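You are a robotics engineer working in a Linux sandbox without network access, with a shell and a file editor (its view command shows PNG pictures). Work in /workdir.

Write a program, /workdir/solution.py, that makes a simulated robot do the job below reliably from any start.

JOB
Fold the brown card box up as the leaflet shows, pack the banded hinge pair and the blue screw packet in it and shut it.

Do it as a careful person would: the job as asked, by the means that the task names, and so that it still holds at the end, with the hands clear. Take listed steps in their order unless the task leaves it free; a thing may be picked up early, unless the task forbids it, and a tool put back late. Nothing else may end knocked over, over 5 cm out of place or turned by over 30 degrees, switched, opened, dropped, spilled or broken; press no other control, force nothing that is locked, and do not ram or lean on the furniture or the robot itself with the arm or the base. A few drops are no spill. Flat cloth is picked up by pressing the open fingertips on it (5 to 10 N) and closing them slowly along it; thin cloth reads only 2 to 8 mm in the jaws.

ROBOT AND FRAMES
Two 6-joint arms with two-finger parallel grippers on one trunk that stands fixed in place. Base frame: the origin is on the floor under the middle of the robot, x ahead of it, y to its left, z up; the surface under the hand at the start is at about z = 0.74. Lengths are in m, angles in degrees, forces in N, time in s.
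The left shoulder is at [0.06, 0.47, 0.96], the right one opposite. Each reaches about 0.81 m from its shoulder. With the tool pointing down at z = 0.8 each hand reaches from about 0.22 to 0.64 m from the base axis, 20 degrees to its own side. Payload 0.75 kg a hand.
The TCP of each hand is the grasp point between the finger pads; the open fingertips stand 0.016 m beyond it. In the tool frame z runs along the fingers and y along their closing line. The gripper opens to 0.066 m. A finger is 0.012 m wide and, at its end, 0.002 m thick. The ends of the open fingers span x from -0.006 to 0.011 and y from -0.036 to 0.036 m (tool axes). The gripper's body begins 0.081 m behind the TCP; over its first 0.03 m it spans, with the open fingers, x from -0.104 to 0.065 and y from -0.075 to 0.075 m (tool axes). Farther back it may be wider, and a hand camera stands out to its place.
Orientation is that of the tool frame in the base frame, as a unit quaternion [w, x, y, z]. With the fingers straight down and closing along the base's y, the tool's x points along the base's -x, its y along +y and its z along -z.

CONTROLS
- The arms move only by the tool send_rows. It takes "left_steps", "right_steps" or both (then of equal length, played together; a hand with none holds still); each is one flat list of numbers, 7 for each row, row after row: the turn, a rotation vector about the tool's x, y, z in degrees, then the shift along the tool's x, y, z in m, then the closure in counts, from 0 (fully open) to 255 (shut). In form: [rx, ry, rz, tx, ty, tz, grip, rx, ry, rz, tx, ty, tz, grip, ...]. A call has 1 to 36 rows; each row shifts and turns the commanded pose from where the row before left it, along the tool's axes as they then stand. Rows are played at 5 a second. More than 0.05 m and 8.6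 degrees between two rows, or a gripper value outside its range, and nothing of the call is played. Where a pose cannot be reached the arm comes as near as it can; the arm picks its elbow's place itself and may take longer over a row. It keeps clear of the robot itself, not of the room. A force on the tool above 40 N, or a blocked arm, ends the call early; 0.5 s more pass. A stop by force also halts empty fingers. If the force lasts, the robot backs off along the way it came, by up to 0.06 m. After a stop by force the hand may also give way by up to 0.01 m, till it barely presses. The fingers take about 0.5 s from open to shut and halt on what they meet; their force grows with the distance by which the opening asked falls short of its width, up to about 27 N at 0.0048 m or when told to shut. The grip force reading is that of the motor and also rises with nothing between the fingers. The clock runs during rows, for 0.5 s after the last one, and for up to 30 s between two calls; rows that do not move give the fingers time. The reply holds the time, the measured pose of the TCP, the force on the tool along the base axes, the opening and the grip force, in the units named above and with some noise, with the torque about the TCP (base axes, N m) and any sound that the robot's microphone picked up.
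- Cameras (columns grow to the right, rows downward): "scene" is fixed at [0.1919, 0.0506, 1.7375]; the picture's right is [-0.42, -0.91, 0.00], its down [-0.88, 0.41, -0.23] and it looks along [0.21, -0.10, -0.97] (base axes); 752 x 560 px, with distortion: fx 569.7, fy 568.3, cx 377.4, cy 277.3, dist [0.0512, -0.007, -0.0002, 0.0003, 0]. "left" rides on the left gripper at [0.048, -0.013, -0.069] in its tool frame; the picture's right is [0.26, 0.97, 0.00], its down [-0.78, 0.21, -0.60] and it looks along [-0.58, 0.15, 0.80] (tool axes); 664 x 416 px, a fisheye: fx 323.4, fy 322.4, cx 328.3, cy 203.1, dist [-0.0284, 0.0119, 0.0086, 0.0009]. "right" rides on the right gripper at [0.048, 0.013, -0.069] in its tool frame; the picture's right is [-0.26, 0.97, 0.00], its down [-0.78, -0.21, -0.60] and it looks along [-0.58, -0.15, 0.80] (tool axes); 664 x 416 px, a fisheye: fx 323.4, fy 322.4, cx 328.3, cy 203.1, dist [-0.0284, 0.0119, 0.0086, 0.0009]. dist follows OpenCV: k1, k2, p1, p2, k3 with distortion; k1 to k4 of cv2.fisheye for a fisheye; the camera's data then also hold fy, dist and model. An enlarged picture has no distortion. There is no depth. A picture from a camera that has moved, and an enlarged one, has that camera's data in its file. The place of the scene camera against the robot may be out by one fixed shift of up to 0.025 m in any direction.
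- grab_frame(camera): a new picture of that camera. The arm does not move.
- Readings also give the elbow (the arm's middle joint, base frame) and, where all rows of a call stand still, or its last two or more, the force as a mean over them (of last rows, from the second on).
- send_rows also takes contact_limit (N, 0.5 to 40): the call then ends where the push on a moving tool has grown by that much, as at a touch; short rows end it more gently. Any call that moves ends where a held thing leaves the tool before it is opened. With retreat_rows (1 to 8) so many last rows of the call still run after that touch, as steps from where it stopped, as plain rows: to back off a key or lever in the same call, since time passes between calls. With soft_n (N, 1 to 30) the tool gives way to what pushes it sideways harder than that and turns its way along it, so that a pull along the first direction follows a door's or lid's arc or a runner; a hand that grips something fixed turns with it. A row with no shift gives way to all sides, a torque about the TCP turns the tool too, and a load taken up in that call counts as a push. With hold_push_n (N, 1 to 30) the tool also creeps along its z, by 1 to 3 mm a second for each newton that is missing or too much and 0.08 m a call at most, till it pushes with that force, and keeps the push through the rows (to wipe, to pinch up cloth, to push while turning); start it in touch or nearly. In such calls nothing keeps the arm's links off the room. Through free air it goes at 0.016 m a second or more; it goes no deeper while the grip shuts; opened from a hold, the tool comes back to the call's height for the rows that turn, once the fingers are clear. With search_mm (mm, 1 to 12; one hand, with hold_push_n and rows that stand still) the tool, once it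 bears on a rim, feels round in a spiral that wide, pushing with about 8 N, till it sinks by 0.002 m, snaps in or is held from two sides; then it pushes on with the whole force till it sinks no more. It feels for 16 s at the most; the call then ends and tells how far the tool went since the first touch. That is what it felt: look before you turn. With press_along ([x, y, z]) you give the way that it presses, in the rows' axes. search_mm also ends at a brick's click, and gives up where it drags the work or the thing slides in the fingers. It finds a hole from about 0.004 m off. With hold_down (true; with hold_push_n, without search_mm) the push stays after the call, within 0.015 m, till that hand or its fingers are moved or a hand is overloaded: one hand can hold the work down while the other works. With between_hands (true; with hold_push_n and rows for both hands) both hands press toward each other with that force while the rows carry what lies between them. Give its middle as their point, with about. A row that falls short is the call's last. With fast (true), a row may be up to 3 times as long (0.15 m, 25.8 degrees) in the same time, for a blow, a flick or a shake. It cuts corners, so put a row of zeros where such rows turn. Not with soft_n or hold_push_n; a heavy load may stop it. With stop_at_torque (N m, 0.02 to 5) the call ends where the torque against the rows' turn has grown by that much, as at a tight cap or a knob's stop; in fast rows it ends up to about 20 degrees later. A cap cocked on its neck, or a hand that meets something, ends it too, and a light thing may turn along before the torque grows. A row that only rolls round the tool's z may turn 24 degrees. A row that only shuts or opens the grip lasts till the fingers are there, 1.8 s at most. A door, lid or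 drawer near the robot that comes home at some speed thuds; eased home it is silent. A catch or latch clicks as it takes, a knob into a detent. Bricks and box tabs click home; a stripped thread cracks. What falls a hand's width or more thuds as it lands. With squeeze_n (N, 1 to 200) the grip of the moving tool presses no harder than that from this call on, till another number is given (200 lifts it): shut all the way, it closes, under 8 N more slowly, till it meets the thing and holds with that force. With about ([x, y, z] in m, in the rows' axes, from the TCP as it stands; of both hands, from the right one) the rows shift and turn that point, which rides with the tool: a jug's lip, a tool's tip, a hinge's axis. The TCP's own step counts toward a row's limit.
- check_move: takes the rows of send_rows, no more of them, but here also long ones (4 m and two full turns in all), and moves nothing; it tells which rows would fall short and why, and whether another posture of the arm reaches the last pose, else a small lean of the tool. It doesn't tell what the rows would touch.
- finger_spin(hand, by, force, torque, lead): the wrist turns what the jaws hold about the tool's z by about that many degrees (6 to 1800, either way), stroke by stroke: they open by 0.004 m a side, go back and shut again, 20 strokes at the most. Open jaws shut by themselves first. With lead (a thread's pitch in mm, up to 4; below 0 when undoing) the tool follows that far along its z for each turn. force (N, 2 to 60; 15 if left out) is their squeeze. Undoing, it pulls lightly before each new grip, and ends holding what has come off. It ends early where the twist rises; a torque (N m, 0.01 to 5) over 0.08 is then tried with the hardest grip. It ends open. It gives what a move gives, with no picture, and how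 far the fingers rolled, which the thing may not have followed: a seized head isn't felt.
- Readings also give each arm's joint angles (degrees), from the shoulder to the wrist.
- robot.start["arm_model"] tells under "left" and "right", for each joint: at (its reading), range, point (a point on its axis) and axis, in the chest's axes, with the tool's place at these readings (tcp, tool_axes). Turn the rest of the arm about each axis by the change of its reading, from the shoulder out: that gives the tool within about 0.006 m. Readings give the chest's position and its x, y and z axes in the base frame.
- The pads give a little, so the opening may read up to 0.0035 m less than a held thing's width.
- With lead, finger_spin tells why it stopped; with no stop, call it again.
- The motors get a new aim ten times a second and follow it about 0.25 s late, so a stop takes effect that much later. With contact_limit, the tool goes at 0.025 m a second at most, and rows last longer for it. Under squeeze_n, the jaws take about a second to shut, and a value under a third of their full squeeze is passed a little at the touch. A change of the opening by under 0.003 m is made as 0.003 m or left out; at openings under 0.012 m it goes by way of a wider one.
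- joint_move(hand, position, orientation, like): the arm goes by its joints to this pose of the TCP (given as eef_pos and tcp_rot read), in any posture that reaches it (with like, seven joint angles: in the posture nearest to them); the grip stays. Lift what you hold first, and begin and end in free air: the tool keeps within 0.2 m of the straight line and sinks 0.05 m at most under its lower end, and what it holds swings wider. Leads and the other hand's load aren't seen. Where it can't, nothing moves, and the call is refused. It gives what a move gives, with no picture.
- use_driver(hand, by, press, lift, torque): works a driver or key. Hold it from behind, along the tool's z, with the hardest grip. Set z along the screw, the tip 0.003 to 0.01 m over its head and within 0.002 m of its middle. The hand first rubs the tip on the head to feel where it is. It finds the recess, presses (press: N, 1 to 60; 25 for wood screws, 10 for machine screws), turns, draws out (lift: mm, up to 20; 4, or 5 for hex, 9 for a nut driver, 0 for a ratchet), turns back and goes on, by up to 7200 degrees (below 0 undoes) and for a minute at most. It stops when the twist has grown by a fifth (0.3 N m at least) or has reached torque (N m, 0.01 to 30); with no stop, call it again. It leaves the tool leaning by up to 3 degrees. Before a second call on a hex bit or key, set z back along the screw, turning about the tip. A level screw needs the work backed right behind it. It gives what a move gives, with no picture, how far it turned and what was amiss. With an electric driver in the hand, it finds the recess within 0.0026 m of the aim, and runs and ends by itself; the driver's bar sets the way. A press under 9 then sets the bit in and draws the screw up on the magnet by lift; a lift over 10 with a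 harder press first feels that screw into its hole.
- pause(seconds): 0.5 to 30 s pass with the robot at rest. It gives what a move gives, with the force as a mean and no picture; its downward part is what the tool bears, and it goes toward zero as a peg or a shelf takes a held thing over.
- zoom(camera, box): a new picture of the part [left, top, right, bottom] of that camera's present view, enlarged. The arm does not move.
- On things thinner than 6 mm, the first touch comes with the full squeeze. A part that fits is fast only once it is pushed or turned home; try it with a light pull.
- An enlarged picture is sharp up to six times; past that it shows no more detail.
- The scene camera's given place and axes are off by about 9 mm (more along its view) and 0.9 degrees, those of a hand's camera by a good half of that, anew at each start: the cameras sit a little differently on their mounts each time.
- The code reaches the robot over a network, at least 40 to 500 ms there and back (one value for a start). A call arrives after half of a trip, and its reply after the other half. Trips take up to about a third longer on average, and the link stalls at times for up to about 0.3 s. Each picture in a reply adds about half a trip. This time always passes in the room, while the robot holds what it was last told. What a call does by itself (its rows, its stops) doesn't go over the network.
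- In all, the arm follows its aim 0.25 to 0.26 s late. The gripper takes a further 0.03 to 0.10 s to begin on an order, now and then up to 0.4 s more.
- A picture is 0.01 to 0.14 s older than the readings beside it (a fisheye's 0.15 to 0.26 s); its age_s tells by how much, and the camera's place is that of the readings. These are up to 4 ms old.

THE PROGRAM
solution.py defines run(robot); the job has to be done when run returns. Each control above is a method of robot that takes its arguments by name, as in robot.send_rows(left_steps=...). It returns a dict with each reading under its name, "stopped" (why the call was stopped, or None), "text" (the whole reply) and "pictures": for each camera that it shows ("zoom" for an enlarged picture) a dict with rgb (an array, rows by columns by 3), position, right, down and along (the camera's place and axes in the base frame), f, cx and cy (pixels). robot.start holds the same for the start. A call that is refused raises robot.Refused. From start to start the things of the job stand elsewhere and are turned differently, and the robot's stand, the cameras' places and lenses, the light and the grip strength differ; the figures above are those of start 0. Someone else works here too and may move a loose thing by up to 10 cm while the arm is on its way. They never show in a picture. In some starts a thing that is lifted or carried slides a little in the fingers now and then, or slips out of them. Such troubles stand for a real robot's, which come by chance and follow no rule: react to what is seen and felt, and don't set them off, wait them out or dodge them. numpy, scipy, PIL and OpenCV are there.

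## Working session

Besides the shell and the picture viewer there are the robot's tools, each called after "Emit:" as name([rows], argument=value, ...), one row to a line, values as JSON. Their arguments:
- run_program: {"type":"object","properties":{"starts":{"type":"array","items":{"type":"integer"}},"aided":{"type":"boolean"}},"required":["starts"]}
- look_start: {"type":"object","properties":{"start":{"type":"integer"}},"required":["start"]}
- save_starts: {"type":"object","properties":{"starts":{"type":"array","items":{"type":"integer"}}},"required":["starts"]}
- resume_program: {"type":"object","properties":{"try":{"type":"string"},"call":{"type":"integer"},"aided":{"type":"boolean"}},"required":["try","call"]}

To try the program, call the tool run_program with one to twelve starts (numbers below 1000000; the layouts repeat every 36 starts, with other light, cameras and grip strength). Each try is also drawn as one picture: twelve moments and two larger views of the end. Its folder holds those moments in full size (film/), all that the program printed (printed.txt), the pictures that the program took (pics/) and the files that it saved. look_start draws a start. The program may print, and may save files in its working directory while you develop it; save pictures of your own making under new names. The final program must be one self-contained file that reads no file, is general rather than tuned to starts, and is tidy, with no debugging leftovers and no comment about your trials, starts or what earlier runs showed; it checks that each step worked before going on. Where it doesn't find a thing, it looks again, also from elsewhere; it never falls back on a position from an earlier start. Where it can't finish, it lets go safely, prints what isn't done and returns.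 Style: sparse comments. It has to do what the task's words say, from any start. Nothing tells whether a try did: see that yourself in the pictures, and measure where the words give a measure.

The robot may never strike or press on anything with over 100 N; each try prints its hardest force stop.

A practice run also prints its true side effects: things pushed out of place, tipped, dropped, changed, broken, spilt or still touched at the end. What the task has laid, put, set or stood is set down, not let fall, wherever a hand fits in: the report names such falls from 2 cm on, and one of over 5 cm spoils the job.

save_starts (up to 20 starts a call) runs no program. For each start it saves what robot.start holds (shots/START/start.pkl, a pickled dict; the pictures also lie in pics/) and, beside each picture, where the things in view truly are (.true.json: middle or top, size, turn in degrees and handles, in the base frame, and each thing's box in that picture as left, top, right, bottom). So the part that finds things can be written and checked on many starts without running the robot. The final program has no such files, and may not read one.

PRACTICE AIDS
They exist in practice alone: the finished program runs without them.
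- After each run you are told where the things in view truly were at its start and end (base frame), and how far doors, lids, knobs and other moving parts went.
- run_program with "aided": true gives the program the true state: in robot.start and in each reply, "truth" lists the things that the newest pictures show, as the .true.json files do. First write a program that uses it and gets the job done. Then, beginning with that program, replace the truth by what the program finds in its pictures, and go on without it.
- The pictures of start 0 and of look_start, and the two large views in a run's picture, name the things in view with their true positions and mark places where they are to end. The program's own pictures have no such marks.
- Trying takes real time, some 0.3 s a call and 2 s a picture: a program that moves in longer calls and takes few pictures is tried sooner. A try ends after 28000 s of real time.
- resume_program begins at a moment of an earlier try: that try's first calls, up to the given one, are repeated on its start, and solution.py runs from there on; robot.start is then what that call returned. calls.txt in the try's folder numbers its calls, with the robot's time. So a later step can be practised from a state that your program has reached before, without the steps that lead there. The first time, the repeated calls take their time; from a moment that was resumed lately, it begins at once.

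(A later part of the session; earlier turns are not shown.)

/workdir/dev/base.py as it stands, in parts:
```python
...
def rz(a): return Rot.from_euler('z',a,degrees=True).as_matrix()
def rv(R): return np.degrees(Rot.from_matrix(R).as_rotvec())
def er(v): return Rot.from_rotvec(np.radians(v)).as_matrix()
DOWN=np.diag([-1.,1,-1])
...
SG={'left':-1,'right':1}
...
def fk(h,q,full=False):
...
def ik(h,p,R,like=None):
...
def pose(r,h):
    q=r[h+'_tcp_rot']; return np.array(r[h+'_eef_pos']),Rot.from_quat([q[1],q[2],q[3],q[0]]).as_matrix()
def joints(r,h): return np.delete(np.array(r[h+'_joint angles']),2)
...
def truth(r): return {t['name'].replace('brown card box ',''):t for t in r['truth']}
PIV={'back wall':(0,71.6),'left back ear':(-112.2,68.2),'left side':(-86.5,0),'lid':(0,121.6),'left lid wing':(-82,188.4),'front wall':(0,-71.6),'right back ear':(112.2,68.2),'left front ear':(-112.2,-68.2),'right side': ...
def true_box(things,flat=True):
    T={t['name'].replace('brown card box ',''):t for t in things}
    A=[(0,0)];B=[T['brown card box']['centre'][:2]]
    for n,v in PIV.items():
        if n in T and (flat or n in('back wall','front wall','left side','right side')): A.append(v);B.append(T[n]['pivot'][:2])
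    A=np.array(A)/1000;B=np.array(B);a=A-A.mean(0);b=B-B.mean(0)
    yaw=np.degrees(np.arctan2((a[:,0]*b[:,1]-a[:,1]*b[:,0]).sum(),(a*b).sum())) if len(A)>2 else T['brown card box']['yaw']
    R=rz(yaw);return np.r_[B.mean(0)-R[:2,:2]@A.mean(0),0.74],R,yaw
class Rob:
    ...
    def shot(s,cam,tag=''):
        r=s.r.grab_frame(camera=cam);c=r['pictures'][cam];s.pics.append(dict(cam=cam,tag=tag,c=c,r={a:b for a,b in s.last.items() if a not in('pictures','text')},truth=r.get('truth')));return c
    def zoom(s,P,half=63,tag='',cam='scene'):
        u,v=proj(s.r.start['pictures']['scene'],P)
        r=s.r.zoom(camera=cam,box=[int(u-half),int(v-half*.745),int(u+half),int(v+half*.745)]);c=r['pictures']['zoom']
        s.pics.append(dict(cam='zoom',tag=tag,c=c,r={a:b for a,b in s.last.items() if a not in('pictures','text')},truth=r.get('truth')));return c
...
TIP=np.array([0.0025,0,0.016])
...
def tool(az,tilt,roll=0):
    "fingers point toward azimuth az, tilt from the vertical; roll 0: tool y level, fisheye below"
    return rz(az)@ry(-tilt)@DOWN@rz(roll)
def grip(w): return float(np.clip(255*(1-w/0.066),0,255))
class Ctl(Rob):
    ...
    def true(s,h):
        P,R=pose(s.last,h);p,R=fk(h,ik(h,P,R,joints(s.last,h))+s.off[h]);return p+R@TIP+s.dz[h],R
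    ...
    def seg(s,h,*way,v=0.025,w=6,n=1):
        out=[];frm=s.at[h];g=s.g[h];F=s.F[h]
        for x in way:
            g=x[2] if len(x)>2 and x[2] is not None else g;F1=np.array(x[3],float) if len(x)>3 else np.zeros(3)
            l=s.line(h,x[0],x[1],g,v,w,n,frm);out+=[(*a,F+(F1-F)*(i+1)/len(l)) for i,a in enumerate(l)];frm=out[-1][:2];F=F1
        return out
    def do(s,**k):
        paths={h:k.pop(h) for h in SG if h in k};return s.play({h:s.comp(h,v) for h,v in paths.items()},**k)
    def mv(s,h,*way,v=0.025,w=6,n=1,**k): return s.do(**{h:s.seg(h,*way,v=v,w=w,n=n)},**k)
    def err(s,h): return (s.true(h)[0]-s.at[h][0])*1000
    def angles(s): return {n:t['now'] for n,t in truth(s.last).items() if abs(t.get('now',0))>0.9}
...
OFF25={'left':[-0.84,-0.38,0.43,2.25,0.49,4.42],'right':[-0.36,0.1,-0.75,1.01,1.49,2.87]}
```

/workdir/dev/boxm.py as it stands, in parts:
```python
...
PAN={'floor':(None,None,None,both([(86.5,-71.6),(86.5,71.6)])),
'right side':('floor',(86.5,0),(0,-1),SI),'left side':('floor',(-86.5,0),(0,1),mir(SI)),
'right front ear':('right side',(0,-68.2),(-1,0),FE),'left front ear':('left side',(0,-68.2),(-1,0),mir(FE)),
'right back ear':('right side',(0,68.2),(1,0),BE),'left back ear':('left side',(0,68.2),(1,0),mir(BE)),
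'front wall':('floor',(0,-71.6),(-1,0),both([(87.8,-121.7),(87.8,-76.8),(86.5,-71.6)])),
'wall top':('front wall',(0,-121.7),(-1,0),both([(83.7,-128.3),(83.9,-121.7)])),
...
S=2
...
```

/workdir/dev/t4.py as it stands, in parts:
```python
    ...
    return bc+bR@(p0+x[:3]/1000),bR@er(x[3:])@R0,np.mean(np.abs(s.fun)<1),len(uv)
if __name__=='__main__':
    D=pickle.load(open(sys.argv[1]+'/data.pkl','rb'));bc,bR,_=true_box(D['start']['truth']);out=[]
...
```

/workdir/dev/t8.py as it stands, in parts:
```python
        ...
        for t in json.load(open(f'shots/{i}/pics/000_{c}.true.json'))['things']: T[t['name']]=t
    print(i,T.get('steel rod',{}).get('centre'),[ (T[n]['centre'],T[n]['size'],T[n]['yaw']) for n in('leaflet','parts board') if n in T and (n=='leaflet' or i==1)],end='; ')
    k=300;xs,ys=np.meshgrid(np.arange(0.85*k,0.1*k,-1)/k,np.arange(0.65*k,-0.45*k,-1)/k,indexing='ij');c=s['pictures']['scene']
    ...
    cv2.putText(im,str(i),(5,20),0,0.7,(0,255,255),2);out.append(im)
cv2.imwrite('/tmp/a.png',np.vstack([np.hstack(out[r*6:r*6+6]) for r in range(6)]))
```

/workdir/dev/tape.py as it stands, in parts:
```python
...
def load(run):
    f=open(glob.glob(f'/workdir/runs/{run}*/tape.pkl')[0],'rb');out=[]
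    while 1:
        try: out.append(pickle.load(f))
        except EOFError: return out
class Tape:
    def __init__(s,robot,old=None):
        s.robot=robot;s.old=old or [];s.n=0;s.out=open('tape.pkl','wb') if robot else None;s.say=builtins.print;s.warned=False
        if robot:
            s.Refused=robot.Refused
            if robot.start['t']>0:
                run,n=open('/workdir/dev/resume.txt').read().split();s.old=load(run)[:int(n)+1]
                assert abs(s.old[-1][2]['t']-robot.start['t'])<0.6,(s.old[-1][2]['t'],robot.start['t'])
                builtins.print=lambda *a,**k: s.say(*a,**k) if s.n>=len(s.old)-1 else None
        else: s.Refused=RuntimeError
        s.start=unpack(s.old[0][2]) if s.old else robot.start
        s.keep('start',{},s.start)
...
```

```bash
cd /workdir; cat > dev/lay.py <<'E'
import sys;sys.path.insert(0,'/workdir/dev')
from boxm import *
import glob
def things(st):
    T={}
    for f in glob.glob(f'/workdir/shots/{st}/pics/*.true.json'):
        d=json.load(open(f));d=d if isinstance(d,list) else d.get('things',d)
        for t in d: T[t['name']]=t
    return T
if __name__=='__main__':
  ims=[]
  for st in range(36):
    T=things(st);S=pickle.load(open(f'/workdir/shots/{st}/start.pkl','rb'))
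    im=np.full((260,380,3),255,np.uint8);f=lambda P:np.array([[ (0.65-p[1])*330,(0.85-p[0])*330] for p in P]).astype(np.int32)
    bc,bR,yaw=true_box(list(T.values()))
    for n,p in PAN.items(): cv2.polylines(im,[f([bc+bR@[x/1000,y/1000,0] for x,y in p[3]])],True,(30,90,160),1)
    for n,t in T.items():
        if n.startswith('brown') or 'size' not in t or 'centre' not in t: continue
        R=rz(t['yaw']);s=np.array(t['size'])/2;c=np.array(t['centre'])
        col={'banded hinge pair':(0,150,0),'blue screw packet':(255,0,0),'leaflet':(0,0,255)}.get(n,(120,120,120))
        cv2.polylines(im,[f([c+R@(s*[a,b,0]) for a,b in((1,1),(1,-1),(-1,-1),(-1,1))])],True,col,1)
    r=T.get('steel rod')
    if r and r['centre'][1]>-.5: x,y,_=r['centre'];cv2.polylines(im,[f([(x-.21,-.6),(x-.21,y+.73),(.9,y+.73)])],False,(0,0,0),1)
    for h in SG: cv2.circle(im,tuple(f([S[h+'_eef_pos']])[0]),3,(255,0,255),-1)
    cv2.drawMarker(im,tuple(f([(0.38,0.0)])[0]),(0,0,0),0,8)
    cv2.putText(im,f'{st} {bc[0]:.2f} {bc[1]:.2f} {yaw:.0f}',(3,14),0,.45,(0,0,0),1);cv2.rectangle(im,(0,0),(379,259),(200,200,200));ims.append(im)
  cv2.imwrite('/tmp/a.png',np.vstack([np.hstack(ims[i:i+5]+[ims[0]*0]*(5-len(ims[i:i+5]))) for i in range(0,36,5)]))
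E
python dev/lay.py; ls shots/0/pics
```

```text
000_left.json
000_left.png
000_left.true.json
000_right.json
000_right.png
000_right.true.json
000_scene.json
000_scene.png
000_scene.true.json
```

View /tmp/a.png

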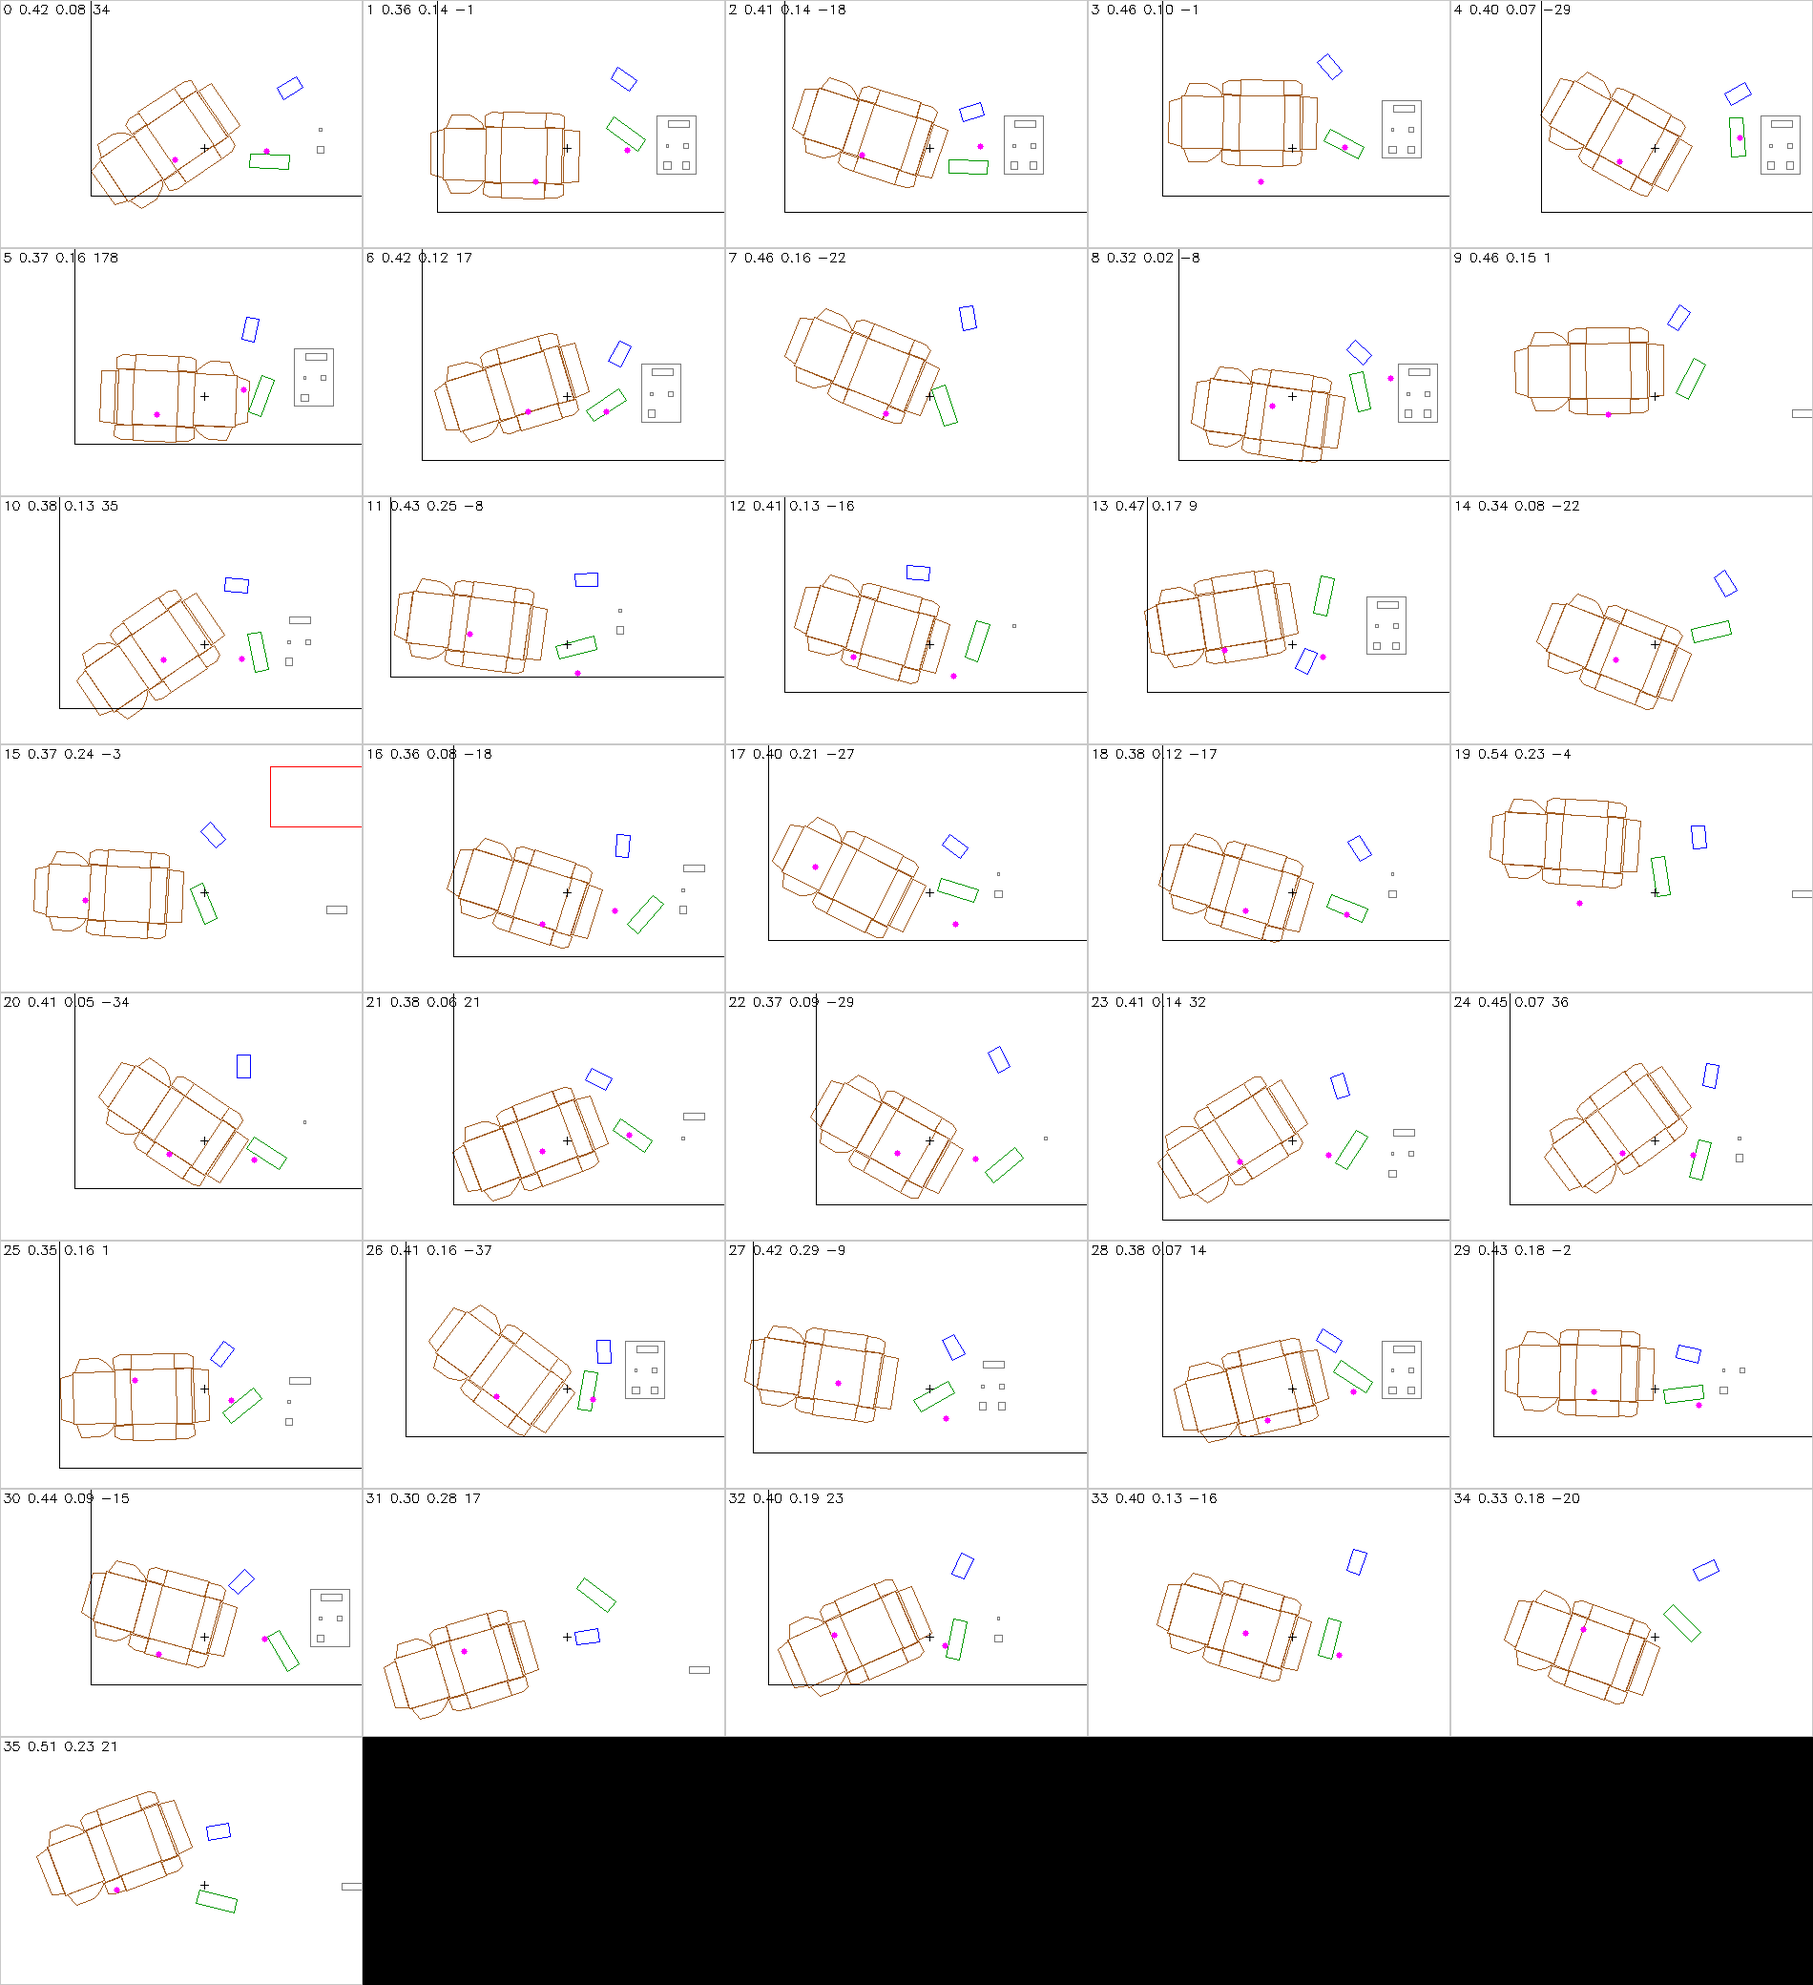

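```bash
cd /workdir; cat > dev/m1.py <<'E'
import sys;sys.path.insert(0,'/workdir/dev')
from base import *
from tape import Tape
X,Y,Z=np.eye(3)
def sind(a): return np.sin(np.radians(a))
def cosd(a): return np.cos(np.radians(a))
class Job(Ctl):
    def __init__(s,robot,off):
        super().__init__(robot,off);s.bc,s.bR,_=true_box(robot.start['truth']);s.w={h:66 for h in SG}
    def look(s):
        s.bc,s.bR,y=true_box(s.last['truth'],flat=False) if 0 else s.tbox();s.ang={n:t['now'] for n,t in truth(s.last).items() if 'now' in t}
    def tbox(s):
        T=truth(s.last);c=np.array(T['brown card box']['centre'][:2]);A=[];B=[]
        for n in('back wall','front wall','left side','right side'):
            if n in T: A.append(np.array(PIV[n])/1000);B.append(T[n]['pivot'][:2])
        A=np.array(A+[(0,0)]);B=np.array(B+[c]);a=A-A.mean(0);b=B-B.mean(0)
        yaw=np.degrees(np.arctan2((a[:,0]*b[:,1]-a[:,1]*b[:,0]).sum(),(a*b).sum()));R=rz(yaw);return np.r_[B.mean(0)-R[:2,:2]@A.mean(0),0.74],R,yaw
    def W(s,p,R,w=None,F=(0,0,0),shut=False):
        "waypoint in the box frame, mm"
        return s.bc+s.bR@np.array(p,float)/1000,s.bR@R,255 if shut else None if w is None else grip(w/1000),s.bR@np.array(F,float)
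    def swing(s,**goals):
        paths={}
        for h,(p,R,g,*_) in goals.items():
            q0=s.q[h]+s.off[h];q1=ik(h,p-R@TIP,R,np.array([45,20,80,0,80,45]));assert q1 is not None,(h,p)
            n=int(max(np.linalg.norm(p-s.at[h][0])/.03,np.abs(q1-q0).max()/5,np.linalg.norm(rv(R@s.at[h][1].T))/5))+2
            paths[h]=[(P+Q@TIP,Q,s.g[h] if g is None else g) for P,Q in(fk(h,q0+(q1-q0)*t) for t in np.arange(1,n+1)/n)]
        return s.do(**paths)
    def say(s,tag,*hs):
        c,_,y=s.tbox()
        print(s.r.n,round(s.last['t']),tag,*[f"| {h[0]} e{s.err(h).round(0)} F{np.round(s.last[h+'_wrist_force'])} w{s.last[h+'_grip_width']*1000:.0f}/{s.last[h+'_gripper_force']:.0f}" for h in hs],
          ' '.join(f"{''.join(x[0] for x in n.split())}{v:.0f}" for n,v in sorted(s.angles().items()) if abs(v)>2),(c[:2]*1000).round(),round(y,1))
    def wait(s,t): s.last=s.r.pause(seconds=t)
    def snap(s,tag=''):
        last=s.last;s.zoom(s.bc+[0,0,.03],110,tag)
    def strokes(s,h,c,u,L,R0,n,top=52,hold=0):
        "inner finger in the crease at c, outer finger lifts the edge L further along u"
        c=np.array(c,float);u=np.array(u,float);ax=np.cross(u,Z);F=(0,0,-20)
        def P(phi,w,back=0.5,z=3,**k):
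            Q=er(ax*phi);return s.W(c-u*back+Z*z+Q@u*w/2,Q@R0,w,**k)
        w0=L+6;a=-np.degrees(2.6/w0)
        s.swing(**{h:P(a,w0,3.5,80)});s.mv(h,P(a,w0,3.5,8),v=.012)
        s.mv(h,P(a,w0,3.5),P(a,w0,3.5,F=F),v=.002,n=2)
        s.mv(h,P(a,L,F=F,shut=True),n=2,squeeze_n=12);s.say('pinch',h)
        w=L-2
        for k in range(n):
            s.mv(h,P(top,w,F=F,shut=True),w=4);s.say('rolled',h)
            if hold: s.wait(hold)
            done=s.last[h+'_grip_width']*1000<25
            s.mv(h,P(top,w0,F=F),n=2);s.mv(h,P(0,w0,F=F),w=5)
            if done or k==n-1: break
            s.mv(h,P(0,w-3,F=F,shut=True),n=4);w=s.last[h+'_grip_width']*1000;s.say('close',h)
        s.mv(h,P(0,w0),P(0,w0,z=80),v=.012,n=2);s.say('off',h)
    def hold(s,h,p,R,w=66,F=22):
        p=np.array(p,float);z=3+6*abs(R[2,0])
        s.swing(**{h:s.W(p+Z*90,R,w)});s.mv(h,s.W(p+Z*(z+6),R),v=.012);s.mv(h,s.W(p+Z*z,R),s.W(p+Z*z,R,F=(0,0,-F)),v=.002,n=3);s.say('hold',h)
    def unhold(s,h):
        p,R=s.at[h];s.mv(h,(p,R),(p+Z*.09,R),v=.015,n=2)
    def park(s,*hs):
        s.swing(**{h:(np.array([.33,-SG[h]*.3,.98]),tool(SG[h]*70,20),0) for h in hs})
    def flatten(s,sx):
        h='left';R=tool(-90,20);y=25
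        def P(x,z,F=(0,0,0)): return s.W((sx*(86.5+x-33),y,z+2),R,66,F)
        s.swing(left=P(40,90));s.mv(h,P(40,25),v=.012)
        way=[P(25,27),P(12,31),P(1.5,35)]+[P(35*cosd(t)+1.5*sind(t),1.5+35*sind(t)-1.5*cosd(t)) for t in range(100,171,10)]
        s.mv(h,*way[:3],v=.005);s.say('up',h);s.mv(h,*way[3:],v=.005);s.say('over',h)
        s.mv(h,P(-35,3,(0,0,-10)),n=3);s.say('flat',h);s.wait(5)
        s.mv(h,*way[::-1][:7],P(8,38),P(12,80),v=.008);s.say('released',h)
    def ear(s,sx,ey,wend=11):
        h='left';R=tool(-90,0);z=22
        def P(x,y,w=66,z=z): return s.W((sx*(86.5+x+w/2),ey*(68.2+y),z),R,w)
        s.swing(left=P(20,40,z=80));s.mv(h,P(20,40),v=.012)
        s.mv(h,P(0,42),P(-20,38),P(-34,22),P(-38,0),v=.006);s.say('ear a',h);s.mv(h,P(-34,-22),v=.006);s.say('ear b',h)
        s.mv(h,P(-30,-25,32),P(2-wend,-25,wend),v=.003,n=4,squeeze_n=25);s.say('ear shut',h)
        s.mv(h,P(-34,-15,50),P(-38,10,60),P(-38,12,60,80),v=.008,n=3);s.say('ear off',h)
E
cat > solution.py <<'E'
import sys;sys.path.insert(0,'/workdir/dev')
from m1 import *
def run(robot):
    b=Job(Tape(robot),OFF25)
    b.do(left=b.seg('left',(np.array([.3,.5,1.0]),DOWN)),right=b.seg('right',(np.array([.3,-.3,1.0]),DOWN)));b.shot('scene')
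    for sx in(1,-1):
        b.strokes('left',(sx*86.5,20,0),(sx,0,0),50,tool(-90,0),4);b.look()
        b.hold('right',(-sx*10,-50,0),tool(90,40));b.look()
        b.flatten(sx);b.unhold('right');b.park('right');b.look()
E
```

```text
(no output)
```

Emit:
run_program(starts=[25], aided=true)

```text
start 25: the program ran to its end; ended at 131 s after 50 calls; force stops 0; side effects: none; picture: runs/016_start25/film.png
truly, at the start (base frame, m): brown card box middle [0.354, 0.162, 0.741], turned 1.0 degrees; banded hinge pair middle [0.326, -0.119, 0.749], turned -51.0 degrees; brown card box inside top [0.354, 0.164, 0.743], turned 1.0 degrees; blue screw packet middle [0.49, -0.056, 0.751], turned 145.0 degrees; steel rod middle [0.337, -0.268, 0.809], turned -90.0 degrees; brown card box back wall middle [0.352, 0.259, 0.741], turned to -0.0 degrees (shut 90.0, open 0.0); brown card box inner wall middle [0.358, 0.009, 0.741], turned to -0.0 degrees (shut 90.0, open 0.0); brown card box right back ear middle [0.463, 0.261, 0.741], turned to 0.0 degrees (shut 90.0, open 0.0); brown card box right side middle [0.466, 0.164, 0.741], turned to -0.0 degrees (shut 90.0, open 0.0); brown card box wall top middle [0.357, 0.037, 0.741], turned to -0.0 degrees (shut 90.0, open 0.0); lugged wing middle [0.405, -0.304, 0.805], turned 90.0 degrees; brown card box front wall middle [0.356, 0.065, 0.741], turned to -0.0 degrees (shut 90.0, open 0.0); brown card box lid middle [0.35, 0.35, 0.741], turned to -0.0 degrees (shut 90.0, open 0.0); brass finial middle [0.274, -0.268, 0.769], turned -90.0 degrees; brown card box right lid wing middle [0.451, 0.355, 0.741], turned to 0.0 degrees (shut 90.0, open 0.0); brown card box left front ear middle [0.245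, 0.062, 0.741], turned to -0.0 degrees (shut 90.0, open 0.0)
truly, at the end (base frame, m): brown card box middle [0.35, 0.16, 0.742], turned 2.0 degrees; banded hinge pair middle [0.326, -0.119, 0.749], turned -51.0 degrees; brown card box inside top [0.35, 0.161, 0.743], turned 2.0 degrees; blue screw packet middle [0.49, -0.056, 0.751], turned 145.0 degrees; brown card box left side middle [0.238, 0.155, 0.742], turned to 0.1 degrees (shut 90.0, open 0.0); brown card box back wall middle [0.346, 0.256, 0.742], turned to -0.0 degrees (shut 90.0, open 0.0); brown card box left back ear middle [0.235, 0.251, 0.742], turned to 0.1 degrees (shut 90.0, open 0.0); brown card box right side middle [0.438, 0.163, 0.767], turned to 85.1 degrees (shut 90.0, open 0.0); brown card box front wall middle [0.353, 0.063, 0.742], turned to 0.1 degrees (shut 90.0, open 0.0); brown card box left front ear middle [0.242, 0.058, 0.742], turned to 0.0 degrees (shut 90.0, open 0.0); steel rod middle [0.337, -0.268, 0.809], turned -90.0 degrees; brown card box right back ear middle [0.44, 0.259, 0.766], turned to -11.0 degrees (shut 90.0, open 0.0); brown card box wall top middle [0.355, 0.035, 0.742], turned to -0.0 degrees (shut 90.0, open 0.0); black coil spring middle [0.337, -0.328, 0.791], turned -90.0 degrees; lugged wing middle [0.405, -0.304, 0.805], turned 90.0 degrees; brown card box right front ear middle [0.448, 0.066, 0.766], turned to -11.0 degrees (shut 90.0, open 0.0)
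truly, parts that move: brown card box back wall turns from 90 (shut) to 0 (open) degrees: -0 at the start, -0 to 0.2 on the way, -0 at the end; brown card box inner wall turns from 90 (shut) to 0 (open) degrees: -0 at the start, -0 to -0 on the way, -0 at the end; brown card box right back ear turns from 90 (shut) to 0 (open) degrees: 0 at the start, -27.9 to 0.1 on the way, -11 at the end; brown card box right side turns from 90 (shut) to 0 (open) degrees: -0 at the start, -0 to 146.7 on the way, 85.1 at the end; brown card box wall top turns from 90 (shut) to 0 (open) degrees: -0 at the start, -0 to -0 on the way, -0 at the end; brown card box front wall turns from 90 (shut) to 0 (open) degrees: -0 at the start, -0 to 0.3 on the way, 0.1 at the end; brown card box lid turns from 90 (shut) to 0 (open) degrees: -0 at the start, -0.2 to -0 on the way, 0 at the end; brown card box right lid wing turns from 90 (shut) to 0 (open) degrees: 0 at the start, 0 to 0.1 on the way, 0.1 at the end
6 17 pinch | l e[-2.  0.  0.] F[ 5. -3. 19.] w50/10  [355. 162.] 1.4
7 20 rolled | l e[-5.  0.  1.] F[-6.  1. 22.] w47/9 rs54 [353. 162.] 2.6
10 26 close | l e[-4.  1.  0.] F[ 5. -3. 13.] w44/10 rs22 [352. 164.] 1.5
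11 29 rolled | l e[-5. -1.  1.] F[-7.  2. 24.] w42/10 rs74 [353. 164.] 1.6
14 34 close | l e[-5. -0.  0.] F[ 3. -3. 12.] w38/4 rs38 [354. 165.] 1.3
15 38 rolled | l e[-9. -1. -8.] F[ 1. -5. 10.] w15/9 rs118 [357. 165.] 2.2
18 44 off | l e[-0.  1. -2.] F[-0.  1. -2.] w56/0 rs60 [355. 167.] 1.8
21 53 hold | r e[-2. -1. -0.] F[ 6. 10. 18.] w66/0 rs60 [354. 165.] 2.0
24 59 up | l e[ 1.  0. -1.] F[ 6. -3. -2.] w66/0 rs84 [353. 164.] 2.2
25 63 over | l e[12. -2. 11.] F[ 5.  2. 13.] w66/0 rbe-4 rfe-4 rs137 [353. 164.] 2.2
26 64 flat | l e[12. -2. 14.] F[ 4.  2. 20.] w66/0 rbe-14 rfe-14 rs142 [353. 164.] 2.2
28 74 released | l e[-2.  1. -2.] F[-1.  0. -3.] w66/0 rbe-11 rfe-11 rs85 [352. 163.] 2.2
34 87 pinch | l e[-0. -2. 12.] F[ 0. -2.  2.] w44/0 rs85 [352. 164.] 2.2
35 90 rolled | l e[ 6. -5. 10.] F[-4.  3.  1.] w0/7 rbe-11 rs85 [352. 164.] 2.2
38 96 off | l e[ 5. -9. 19.] F[-0.  1. -3.] w56/0 rs85 [352. 164.] 2.2
41 104 hold | r e[-1. -2. -0.] F[ 6. 11. 18.] w66/0 rbe-11 rfe-11 rs85 [351. 161.] 2.2
44 110 up | l e[  6. -10.  21.] F[-3.  2.  1.] w66/0 rbe-11 rfe-11 rs85 [350. 160.] 2.4
45 114 over | l e[  6. -11.  22.] F[-3.  3.  1.] w66/0 rbe-11 rfe-11 rs85 [350. 160.] 2.4
46 115 flat | l e[  5. -10.  19.] F[-2.  0.  2.] w66/0 rbe-11 rfe-11 rs85 [350. 160.] 2.4
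48 125 released | l e[ 6. -9. 20.] F[-0. -0. -3.] w66/0 rbe-11 rfe-11 rs85 [350. 159.] 2.4
```

```bash
cd /workdir; cat runs/016_start25/printed.txt | head -20
```

```text
6 17 pinch | l e[-2.  0.  0.] F[ 5. -3. 19.] w50/10  [355. 162.] 1.4
7 20 rolled | l e[-5.  0.  1.] F[-6.  1. 22.] w47/9 rs54 [353. 162.] 2.6
10 26 close | l e[-4.  1.  0.] F[ 5. -3. 13.] w44/10 rs22 [352. 164.] 1.5
11 29 rolled | l e[-5. -1.  1.] F[-7.  2. 24.] w42/10 rs74 [353. 164.] 1.6
14 34 close | l e[-5. -0.  0.] F[ 3. -3. 12.] w38/4 rs38 [354. 165.] 1.3
15 38 rolled | l e[-9. -1. -8.] F[ 1. -5. 10.] w15/9 rs118 [357. 165.] 2.2
18 44 off | l e[-0.  1. -2.] F[-0.  1. -2.] w56/0 rs60 [355. 167.] 1.8
21 53 hold | r e[-2. -1. -0.] F[ 6. 10. 18.] w66/0 rs60 [354. 165.] 2.0
24 59 up | l e[ 1.  0. -1.] F[ 6. -3. -2.] w66/0 rs84 [353. 164.] 2.2
25 63 over | l e[12. -2. 11.] F[ 5.  2. 13.] w66/0 rbe-4 rfe-4 rs137 [353. 164.] 2.2
26 64 flat | l e[12. -2. 14.] F[ 4.  2. 20.] w66/0 rbe-14 rfe-14 rs142 [353. 164.] 2.2
28 74 released | l e[-2.  1. -2.] F[-1.  0. -3.] w66/0 rbe-11 rfe-11 rs85 [352. 163.] 2.2
34 87 pinch | l e[-0. -2. 12.] F[ 0. -2.  2.] w44/0 rs85 [352. 164.] 2.2
35 90 rolled | l e[ 6. -5. 10.] F[-4.  3.  1.] w0/7 rbe-11 rs85 [352. 164.] 2.2
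38 96 off | l e[ 5. -9. 19.] F[-0.  1. -3.] w56/0 rs85 [352. 164.] 2.2
41 104 hold | r e[-1. -2. -0.] F[ 6. 11. 18.] w66/0 rbe-11 rfe-11 rs85 [351. 161.] 2.2
44 110 up | l e[  6. -10.  21.] F[-3.  2.  1.] w66/0 rbe-11 rfe-11 rs85 [350. 160.] 2.4
45 114 over | l e[  6. -11.  22.] F[-3.  3.  1.] w66/0 rbe-11 rfe-11 rs85 [350. 160.] 2.4
46 115 flat | l e[  5. -10.  19.] F[-2.  0.  2.] w66/0 rbe-11 rfe-11 rs85 [350. 160.] 2.4
48 125 released | l e[ 6. -9. 20.] F[-0. -0. -3.] w66/0 rbe-11 rfe-11 rs85 [350. 159.] 2.4
```

```bash
cd /workdir; cat > dev/txt.py <<'E'
import sys;sys.path.insert(0,'/workdir/dev')
from tape import load
T=load(sys.argv[1])
for i in range(int(sys.argv[2]),int(sys.argv[3])+1):
    n,k,r=T[i];print(i,n,[l[:330] for l in r['text'].split('\n') if not l.startswith(('left_','right_','chest','t:','truth')) ],[r[h+'_joint angles'] for h in('left','right') if h+'_steps' in k])
E
python dev/txt.py 016 29 37
```

```text
29 send_rows ["right joints allow a turn about the tool's z of: [230.0, -110.0]"] [[57.5, 46.9, 0.0, 66.4, 35.2, 36.9, -61.1]]
30 send_rows ["right joints allow a turn about the tool's z of: [230.0, -110.0]"] [[23.2, -15.3, 0.0, 121.9, 15.7, 59.5, -56.8]]
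31 send_rows ["left joints allow a turn about the tool's z of: [140.0, -200.0]"] [[60.8, 13.0, 0.0, 120.8, -5.7, 44.6, -30.0]]
32 send_rows ["left hand out of reach, approached as far as the arm can: row 7 (row 7: the arm would meet the robot's body; short by 0.009 m and 0.0 degrees)", "left joints allow a turn about the tool's z of: [10.0, -10.0]"] [[61.0, 22.5, 0.0, 122.2, -7.1, 33.9, -28.1]]
33 send_rows ["left hand out of reach, approached as far as the arm can: row 4 (row 4: the arm would meet the robot's body; short by 0.007 m and 1.0 degrees)", "left joints allow a turn about the tool's z of: [0.0, -10.0]"] [[61.0, 22.5, 0.0, 122.2, -7.1, 33.9, -28.1]]
34 send_rows ["left joints allow a turn about the tool's z of: [0.0, -200.0]"] [[60.9, 22.5, 0.0, 122.4, -6.8, 33.2, -28.5]]
35 send_rows ["left joints allow a turn about the tool's z of: [100.0, -240.0]"] [[39.7, 46.2, 0.0, 89.6, 27.8, 86.1, -68.1]]
36 send_rows ["left joints allow a turn about the tool's z of: [100.0, -240.0]"] [[39.9, 45.9, 0.0, 89.9, 27.8, 86.3, -68.0]]
37 send_rows ["left joints allow a turn about the tool's z of: [140.0, -210.0]"] [[59.5, 23.1, 0.0, 121.1, -1.9, 35.6, -34.0]]
```

View /workdir/runs/016_start25/film.png

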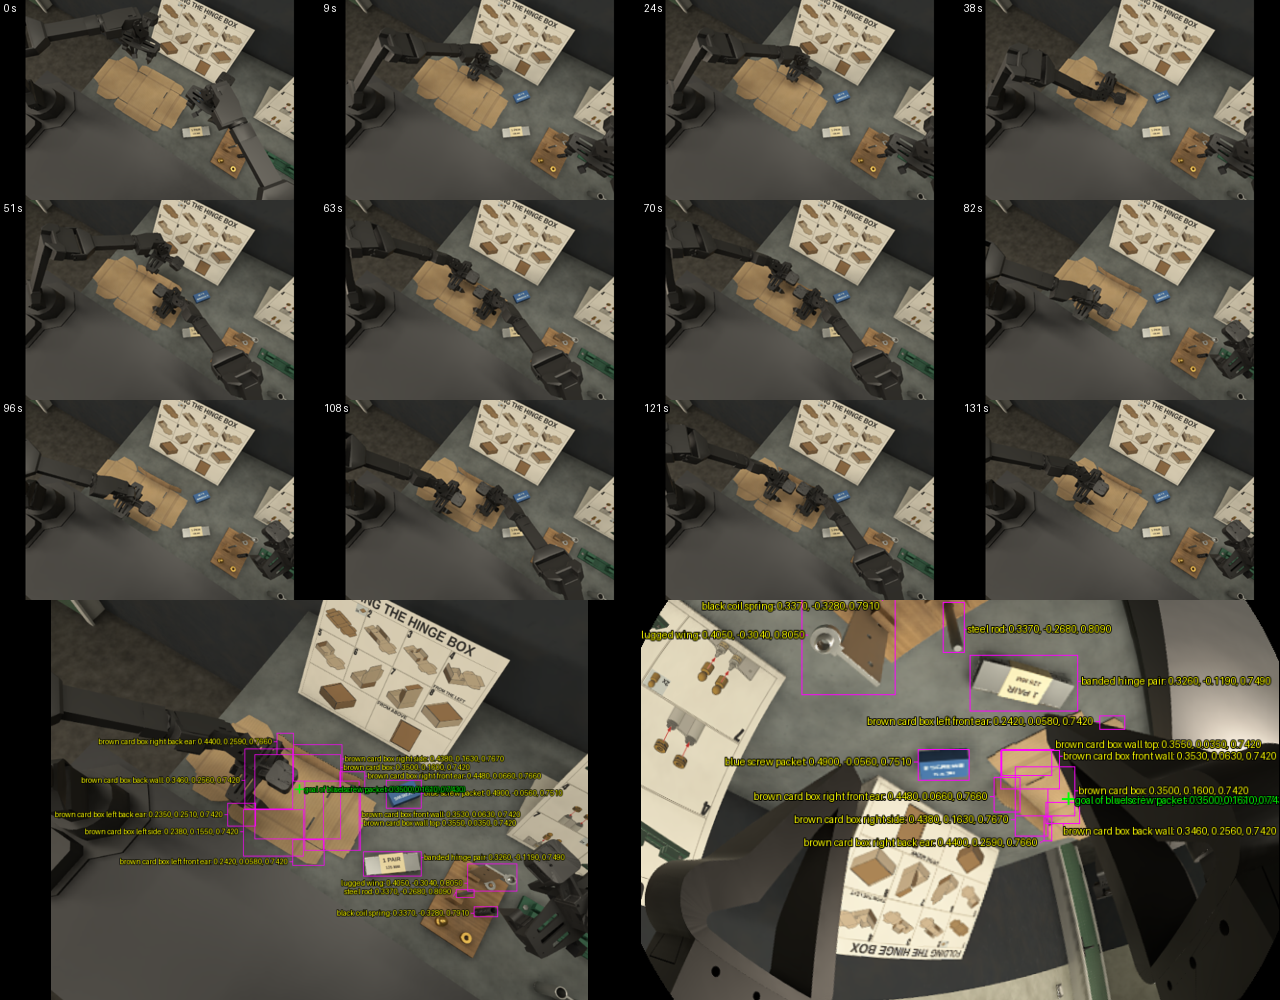

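```bash
cd /workdir; cat > solution.py <<'E'
import sys;sys.path.insert(0,'/workdir/dev')
from m1 import *
def run(robot):
    b=Job(robot,OFF25)
    b.do(left=b.seg('left',(np.array([.4,.2,1.0]),DOWN)),right=b.seg('right',(np.array([.3,-.4,1.0]),DOWN)))
    def chk(h,way):
        p,R=b.cmd[h];out=[]
        for p1,R1 in way: out+=list(rv(R.T@R1))+list(R.T@(p1-p))+[0];p,R=p1,R1
        r=robot.check_move(**{h+'_steps':[float(x) for x in out]});return r
    first=1
    for name,R in (('rail x',tool(-90,0)),('eye -x',tool(0,0)),('d405 -x',tool(180,0)),('rail x 20',tool(-90,20))):
      for y in (0.05,0.15,0.3):
        for z in (0.756,0.80):
            xs=np.arange(.33,.16,-.005);way=[(np.array([.4,y,.9]),R)]+[(np.array([x,y,z]),R) for x in xs]
            r=chk('left',way)
            if first: print(r);first=0
            print(name,y,z,r['text'][:150].replace('\n',' '))
E
```

```text
(no output)
```

Emit:
run_program(starts=[25], aided=true)

```text
start 25: the program ran to its end; ended at 5 s after 25 calls; force stops 0; side effects: none; picture: runs/017_start25/film.png
truly, at the start (base frame, m): brown card box middle [0.354, 0.162, 0.741], turned 1.0 degrees; banded hinge pair middle [0.326, -0.119, 0.749], turned -51.0 degrees; brown card box inside top [0.354, 0.164, 0.743], turned 1.0 degrees; blue screw packet middle [0.49, -0.056, 0.751], turned 145.0 degrees; steel rod middle [0.337, -0.268, 0.809], turned -90.0 degrees; brown card box back wall middle [0.352, 0.259, 0.741], turned to -0.0 degrees (shut 90.0, open 0.0); brown card box inner wall middle [0.358, 0.009, 0.741], turned to -0.0 degrees (shut 90.0, open 0.0); brown card box right back ear middle [0.463, 0.261, 0.741], turned to 0.0 degrees (shut 90.0, open 0.0); brown card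 box right side middle [0.466, 0.164, 0.741], turned to -0.0 degrees (shut 90.0, open 0.0); brown card box wall top middle [0.357, 0.037, 0.741], turned to -0.0 degrees (shut 90.0, open 0.0); lugged wing middle [0.405, -0.304, 0.805], turned 90.0 degrees; brown card box front wall middle [0.356, 0.065, 0.741], turned to -0.0 degrees (shut 90.0, open 0.0); brown card box lid middle [0.35, 0.35, 0.741], turned to -0.0 degrees (shut 90.0, open 0.0); brass finial middle [0.274, -0.268, 0.769], turned -90.0 degrees; brown card box right lid wing middle [0.451, 0.355, 0.741], turned to 0.0 degrees (shut 90.0, open 0.0); brown card box left front ear middle [0.245, 0.062, 0.741], turned to -0.0 degrees (shut 90.0, open 0.0)
truly, at the end (base frame, m): brown card box middle [0.354, 0.162, 0.741], turned 1.0 degrees; banded hinge pair middle [0.326, -0.119, 0.749], turned -51.0 degrees; brown card box inside top [0.354, 0.164, 0.743], turned 1.0 degrees; blue screw packet middle [0.49, -0.056, 0.751], turned 145.0 degrees; black coil spring middle [0.337, -0.328, 0.791], turned -90.0 degrees; steel rod middle [0.337, -0.268, 0.809], turned -90.0 degrees; lugged wing middle [0.405, -0.304, 0.805], turned 90.0 degrees; twin barrel middle [0.274, -0.52, 0.78], turned -90.0 degrees; brass tension collar middle [0.274, -0.328, 0.755], turned -90.0 degrees; brass finial middle [0.274, -0.268, 0.769], turned -90.0 degrees; brown card box right side middle [0.466, 0.164, 0.741], turned to -0.0 degrees (shut 90.0, open 0.0); parts board middle [0.339, -0.298, 0.765], turned -90.0 degrees; brown card box back wall middle [0.352, 0.259, 0.741], turned to -0.0 degrees (shut 90.0, open 0.0); brown card box right back ear middle [0.463, 0.261, 0.741], turned to 0.0 degrees (shut 90.0, open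 0.0); brown card box front wall middle [0.356, 0.065, 0.741], turned to -0.0 degrees (shut 90.0, open 0.0); brown card box right front ear middle [0.468, 0.067, 0.741], turned to -0.0 degrees (shut 90.0, open 0.0)
truly, parts that move: brown card box back wall turns from 90 (shut) to 0 (open) degrees: -0 at the start, -0 to -0 on the way, -0 at the end; brown card box inner wall turns from 90 (shut) to 0 (open) degrees: -0 at the start, -0 to -0 on the way, -0 at the end; brown card box right back ear turns from 90 (shut) to 0 (open) degrees: 0 at the start, 0 to 0 on the way, 0 at the end; brown card box right side turns from 90 (shut) to 0 (open) degrees: -0 at the start, -0 to -0 on the way, -0 at the end; brown card box wall top turns from 90 (shut) to 0 (open) degrees: -0 at the start, -0 to -0 on the way, -0 at the end; brown card box front wall turns from 90 (shut) to 0 (open) degrees: -0 at the start, -0 to -0 on the way, -0 at the end; brown card box lid turns from 90 (shut) to 0 (open) degrees: -0 at the start, -0 to -0 on the way, -0 at the end; brown card box right lid wing turns from 90 (shut) to 0 (open) degrees: 0 at the start, 0 to 0 on the way, 0 at the end
short: row 30, 31, 32, 33, 34, 35 (row 30: the arm would meet the robot's body; short by 0.006 m and 0.0 degrees; no clear postur
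eye -x 0.3 0.756 left hand would fall short: row 21, 22, 23, 24, 25, 26, 27, 28, 29, 30, 31, 32, 33, 34, 35 (row 21: the arm would meet the robot's body; short by 0.00
eye -x 0.3 0.8 left hand would fall short: row 30, 31, 32, 33, 34, 35 (row 30: the arm would meet the robot's body; short by 0.007 m and 0.0 degrees; no clear postur
d405 -x 0.05 0.756 left hand would fall short: row 28, 29, 30, 31, 32, 33, 34, 35 (row 28: the arm would meet the robot's body; short by 0.004 m and 0.0 degrees; no clea
d405 -x 0.05 0.8 left hand would fall short: row 29, 30, 31, 32, 33, 34, 35 (row 29: the arm would meet the robot's body; short by 0.003 m and 0.0 degrees; no clear po
d405 -x 0.15 0.756 left hand would fall short: row 28, 29, 30, 31, 32, 33, 34, 35 (row 28: the arm would meet the robot's body; short by 0.004 m and 0.0 degrees; no clea
d405 -x 0.15 0.8 left hand would fall short: row 29, 30, 31, 32, 33, 34, 35 (row 29: the arm would meet the robot's body; short by 0.003 m and 0.0 degrees; no clear po
d405 -x 0.3 0.756 left hand would fall short: row 28, 29, 30, 31, 32, 33, 34, 35 (row 28: the arm would meet the robot's body; short by 0.004 m and 0.0 degrees; no clea
d405 -x 0.3 0.8 left hand would fall short: row 29, 30, 31, 32, 33, 34, 35 (row 29: the arm would meet the robot's body; short by 0.004 m and 0.0 degrees; no clear po
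rail x 20 0.05 0.756 left hand would fall short: row 18, 19, 20, 21, 22, 23, 24, 25, 26, 27, 28, 29, 30, 31, 32, 33, 34, 35 (row 18: the arm would meet the robot's body; s
rail x 20 0.05 0.8 left hand would fall short: row 22, 23, 24, 25, 26, 27, 28, 29, 30, 31, 32, 33, 34, 35 (row 22: the arm would meet the robot's body; short by 0.007 m 
rail x 20 0.15 0.756 left hand would fall short: row 18, 19, 20, 21, 22, 23, 24, 25, 26, 27, 28, 29, 30, 31, 32, 33, 34, 35 (row 18: the arm would meet the robot's body; s
rail x 20 0.15 0.8 left hand would fall short: row 22, 23, 24, 25, 26, 27, 28, 29, 30, 31, 32, 33, 34, 35 (row 22: the arm would meet the robot's body; short by 0.007 m 
rail x 20 0.3 0.756 left hand would fall short: row 18, 19, 20, 21, 22, 23, 24, 25, 26, 27, 28, 29, 30, 31, 32, 33, 34, 35 (row 18: the arm would meet the robot's body; s
rail x 20 0.3 0.8 left hand would fall short: row 22, 23, 24, 25, 26, 27, 28, 29, 30, 31, 32, 33, 34, 35 (row 22: the arm would meet the robot's body; short by 0.007 m
```

```bash
cd /workdir; cat runs/017_start25/printed.txt | cut -c1-900| head -8
```

```text
{'stopped': None, 'text': "left hand would fall short: row 19, 20, 21, 22, 23, 24, 25, 26, 27, 28, 29, 30, 31, 32, 33, 34, 35 (row 19: the arm would meet the robot's body; short by 0.008 m and 0.0 degrees; no clear posture reaches the last pose from here)", 'left hand would fall short': "row 19, 20, 21, 22, 23, 24, 25, 26, 27, 28, 29, 30, 31, 32, 33, 34, 35 (row 19: the arm would meet the robot's body; short by 0.008 m and 0.0 degrees; no clear posture reaches the last pose from here)", 'truth': [{'name': 'brown card box', 'centre': [0.354, 0.162, 0.741], 'size': [0.173, 0.143, 0.003], 'yaw': 1.0, 'tilt': 0, 'foot_top_z': [0.74, 0.743]}, {'name': 'banded hinge pair', 'centre':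 [0.326, -0.119, 0.749], 'size': [0.123, 0.043, 0.018], 'yaw': -51.0, 'tilt': 0, 'foot_top_z': [0.74, 0.758]}, {'name': 'brown card box inside', 'top': [0.354, 0.164, 0.743], 'size': [0.146, 0.106], 'yaw': 1.0}, {'n
rail x 0.05 0.756 left hand would fall short: row 19, 20, 21, 22, 23, 24, 25, 26, 27, 28, 29, 30, 31, 32, 33, 34, 35 (row 19: the arm would meet the robot's body; short
rail x 0.05 0.8 left hand would fall short: row 22, 23, 24, 25, 26, 27, 28, 29, 30, 31, 32, 33, 34, 35 (row 22: the arm would meet the robot's body; short by 0.004 m 
rail x 0.15 0.756 left hand would fall short: row 19, 20, 21, 22, 23, 24, 25, 26, 27, 28, 29, 30, 31, 32, 33, 34, 35 (row 19: the arm would meet the robot's body; short
rail x 0.15 0.8 left hand would fall short: row 22, 23, 24, 25, 26, 27, 28, 29, 30, 31, 32, 33, 34, 35 (row 22: the arm would meet the robot's body; short by 0.004 m 
rail x 0.3 0.756 left hand would fall short: row 19, 20, 21, 22, 23, 24, 25, 26, 27, 28, 29, 30, 31, 32, 33, 34, 35 (row 19: the arm would meet the robot's body; short
rail x 0.3 0.8 left hand would fall short: row 22, 23, 24, 25, 26, 27, 28, 29, 30, 31, 32, 33, 34, 35 (row 22: the arm would meet the robot's body; short by 0.004 m 
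eye -x 0.05 0.756 left hand would fall short: row 21, 22, 23, 24, 25, 26, 27, 28, 29, 30, 31, 32, 33, 34, 35 (row 21: the arm would meet the robot's body; short by 0.00
```

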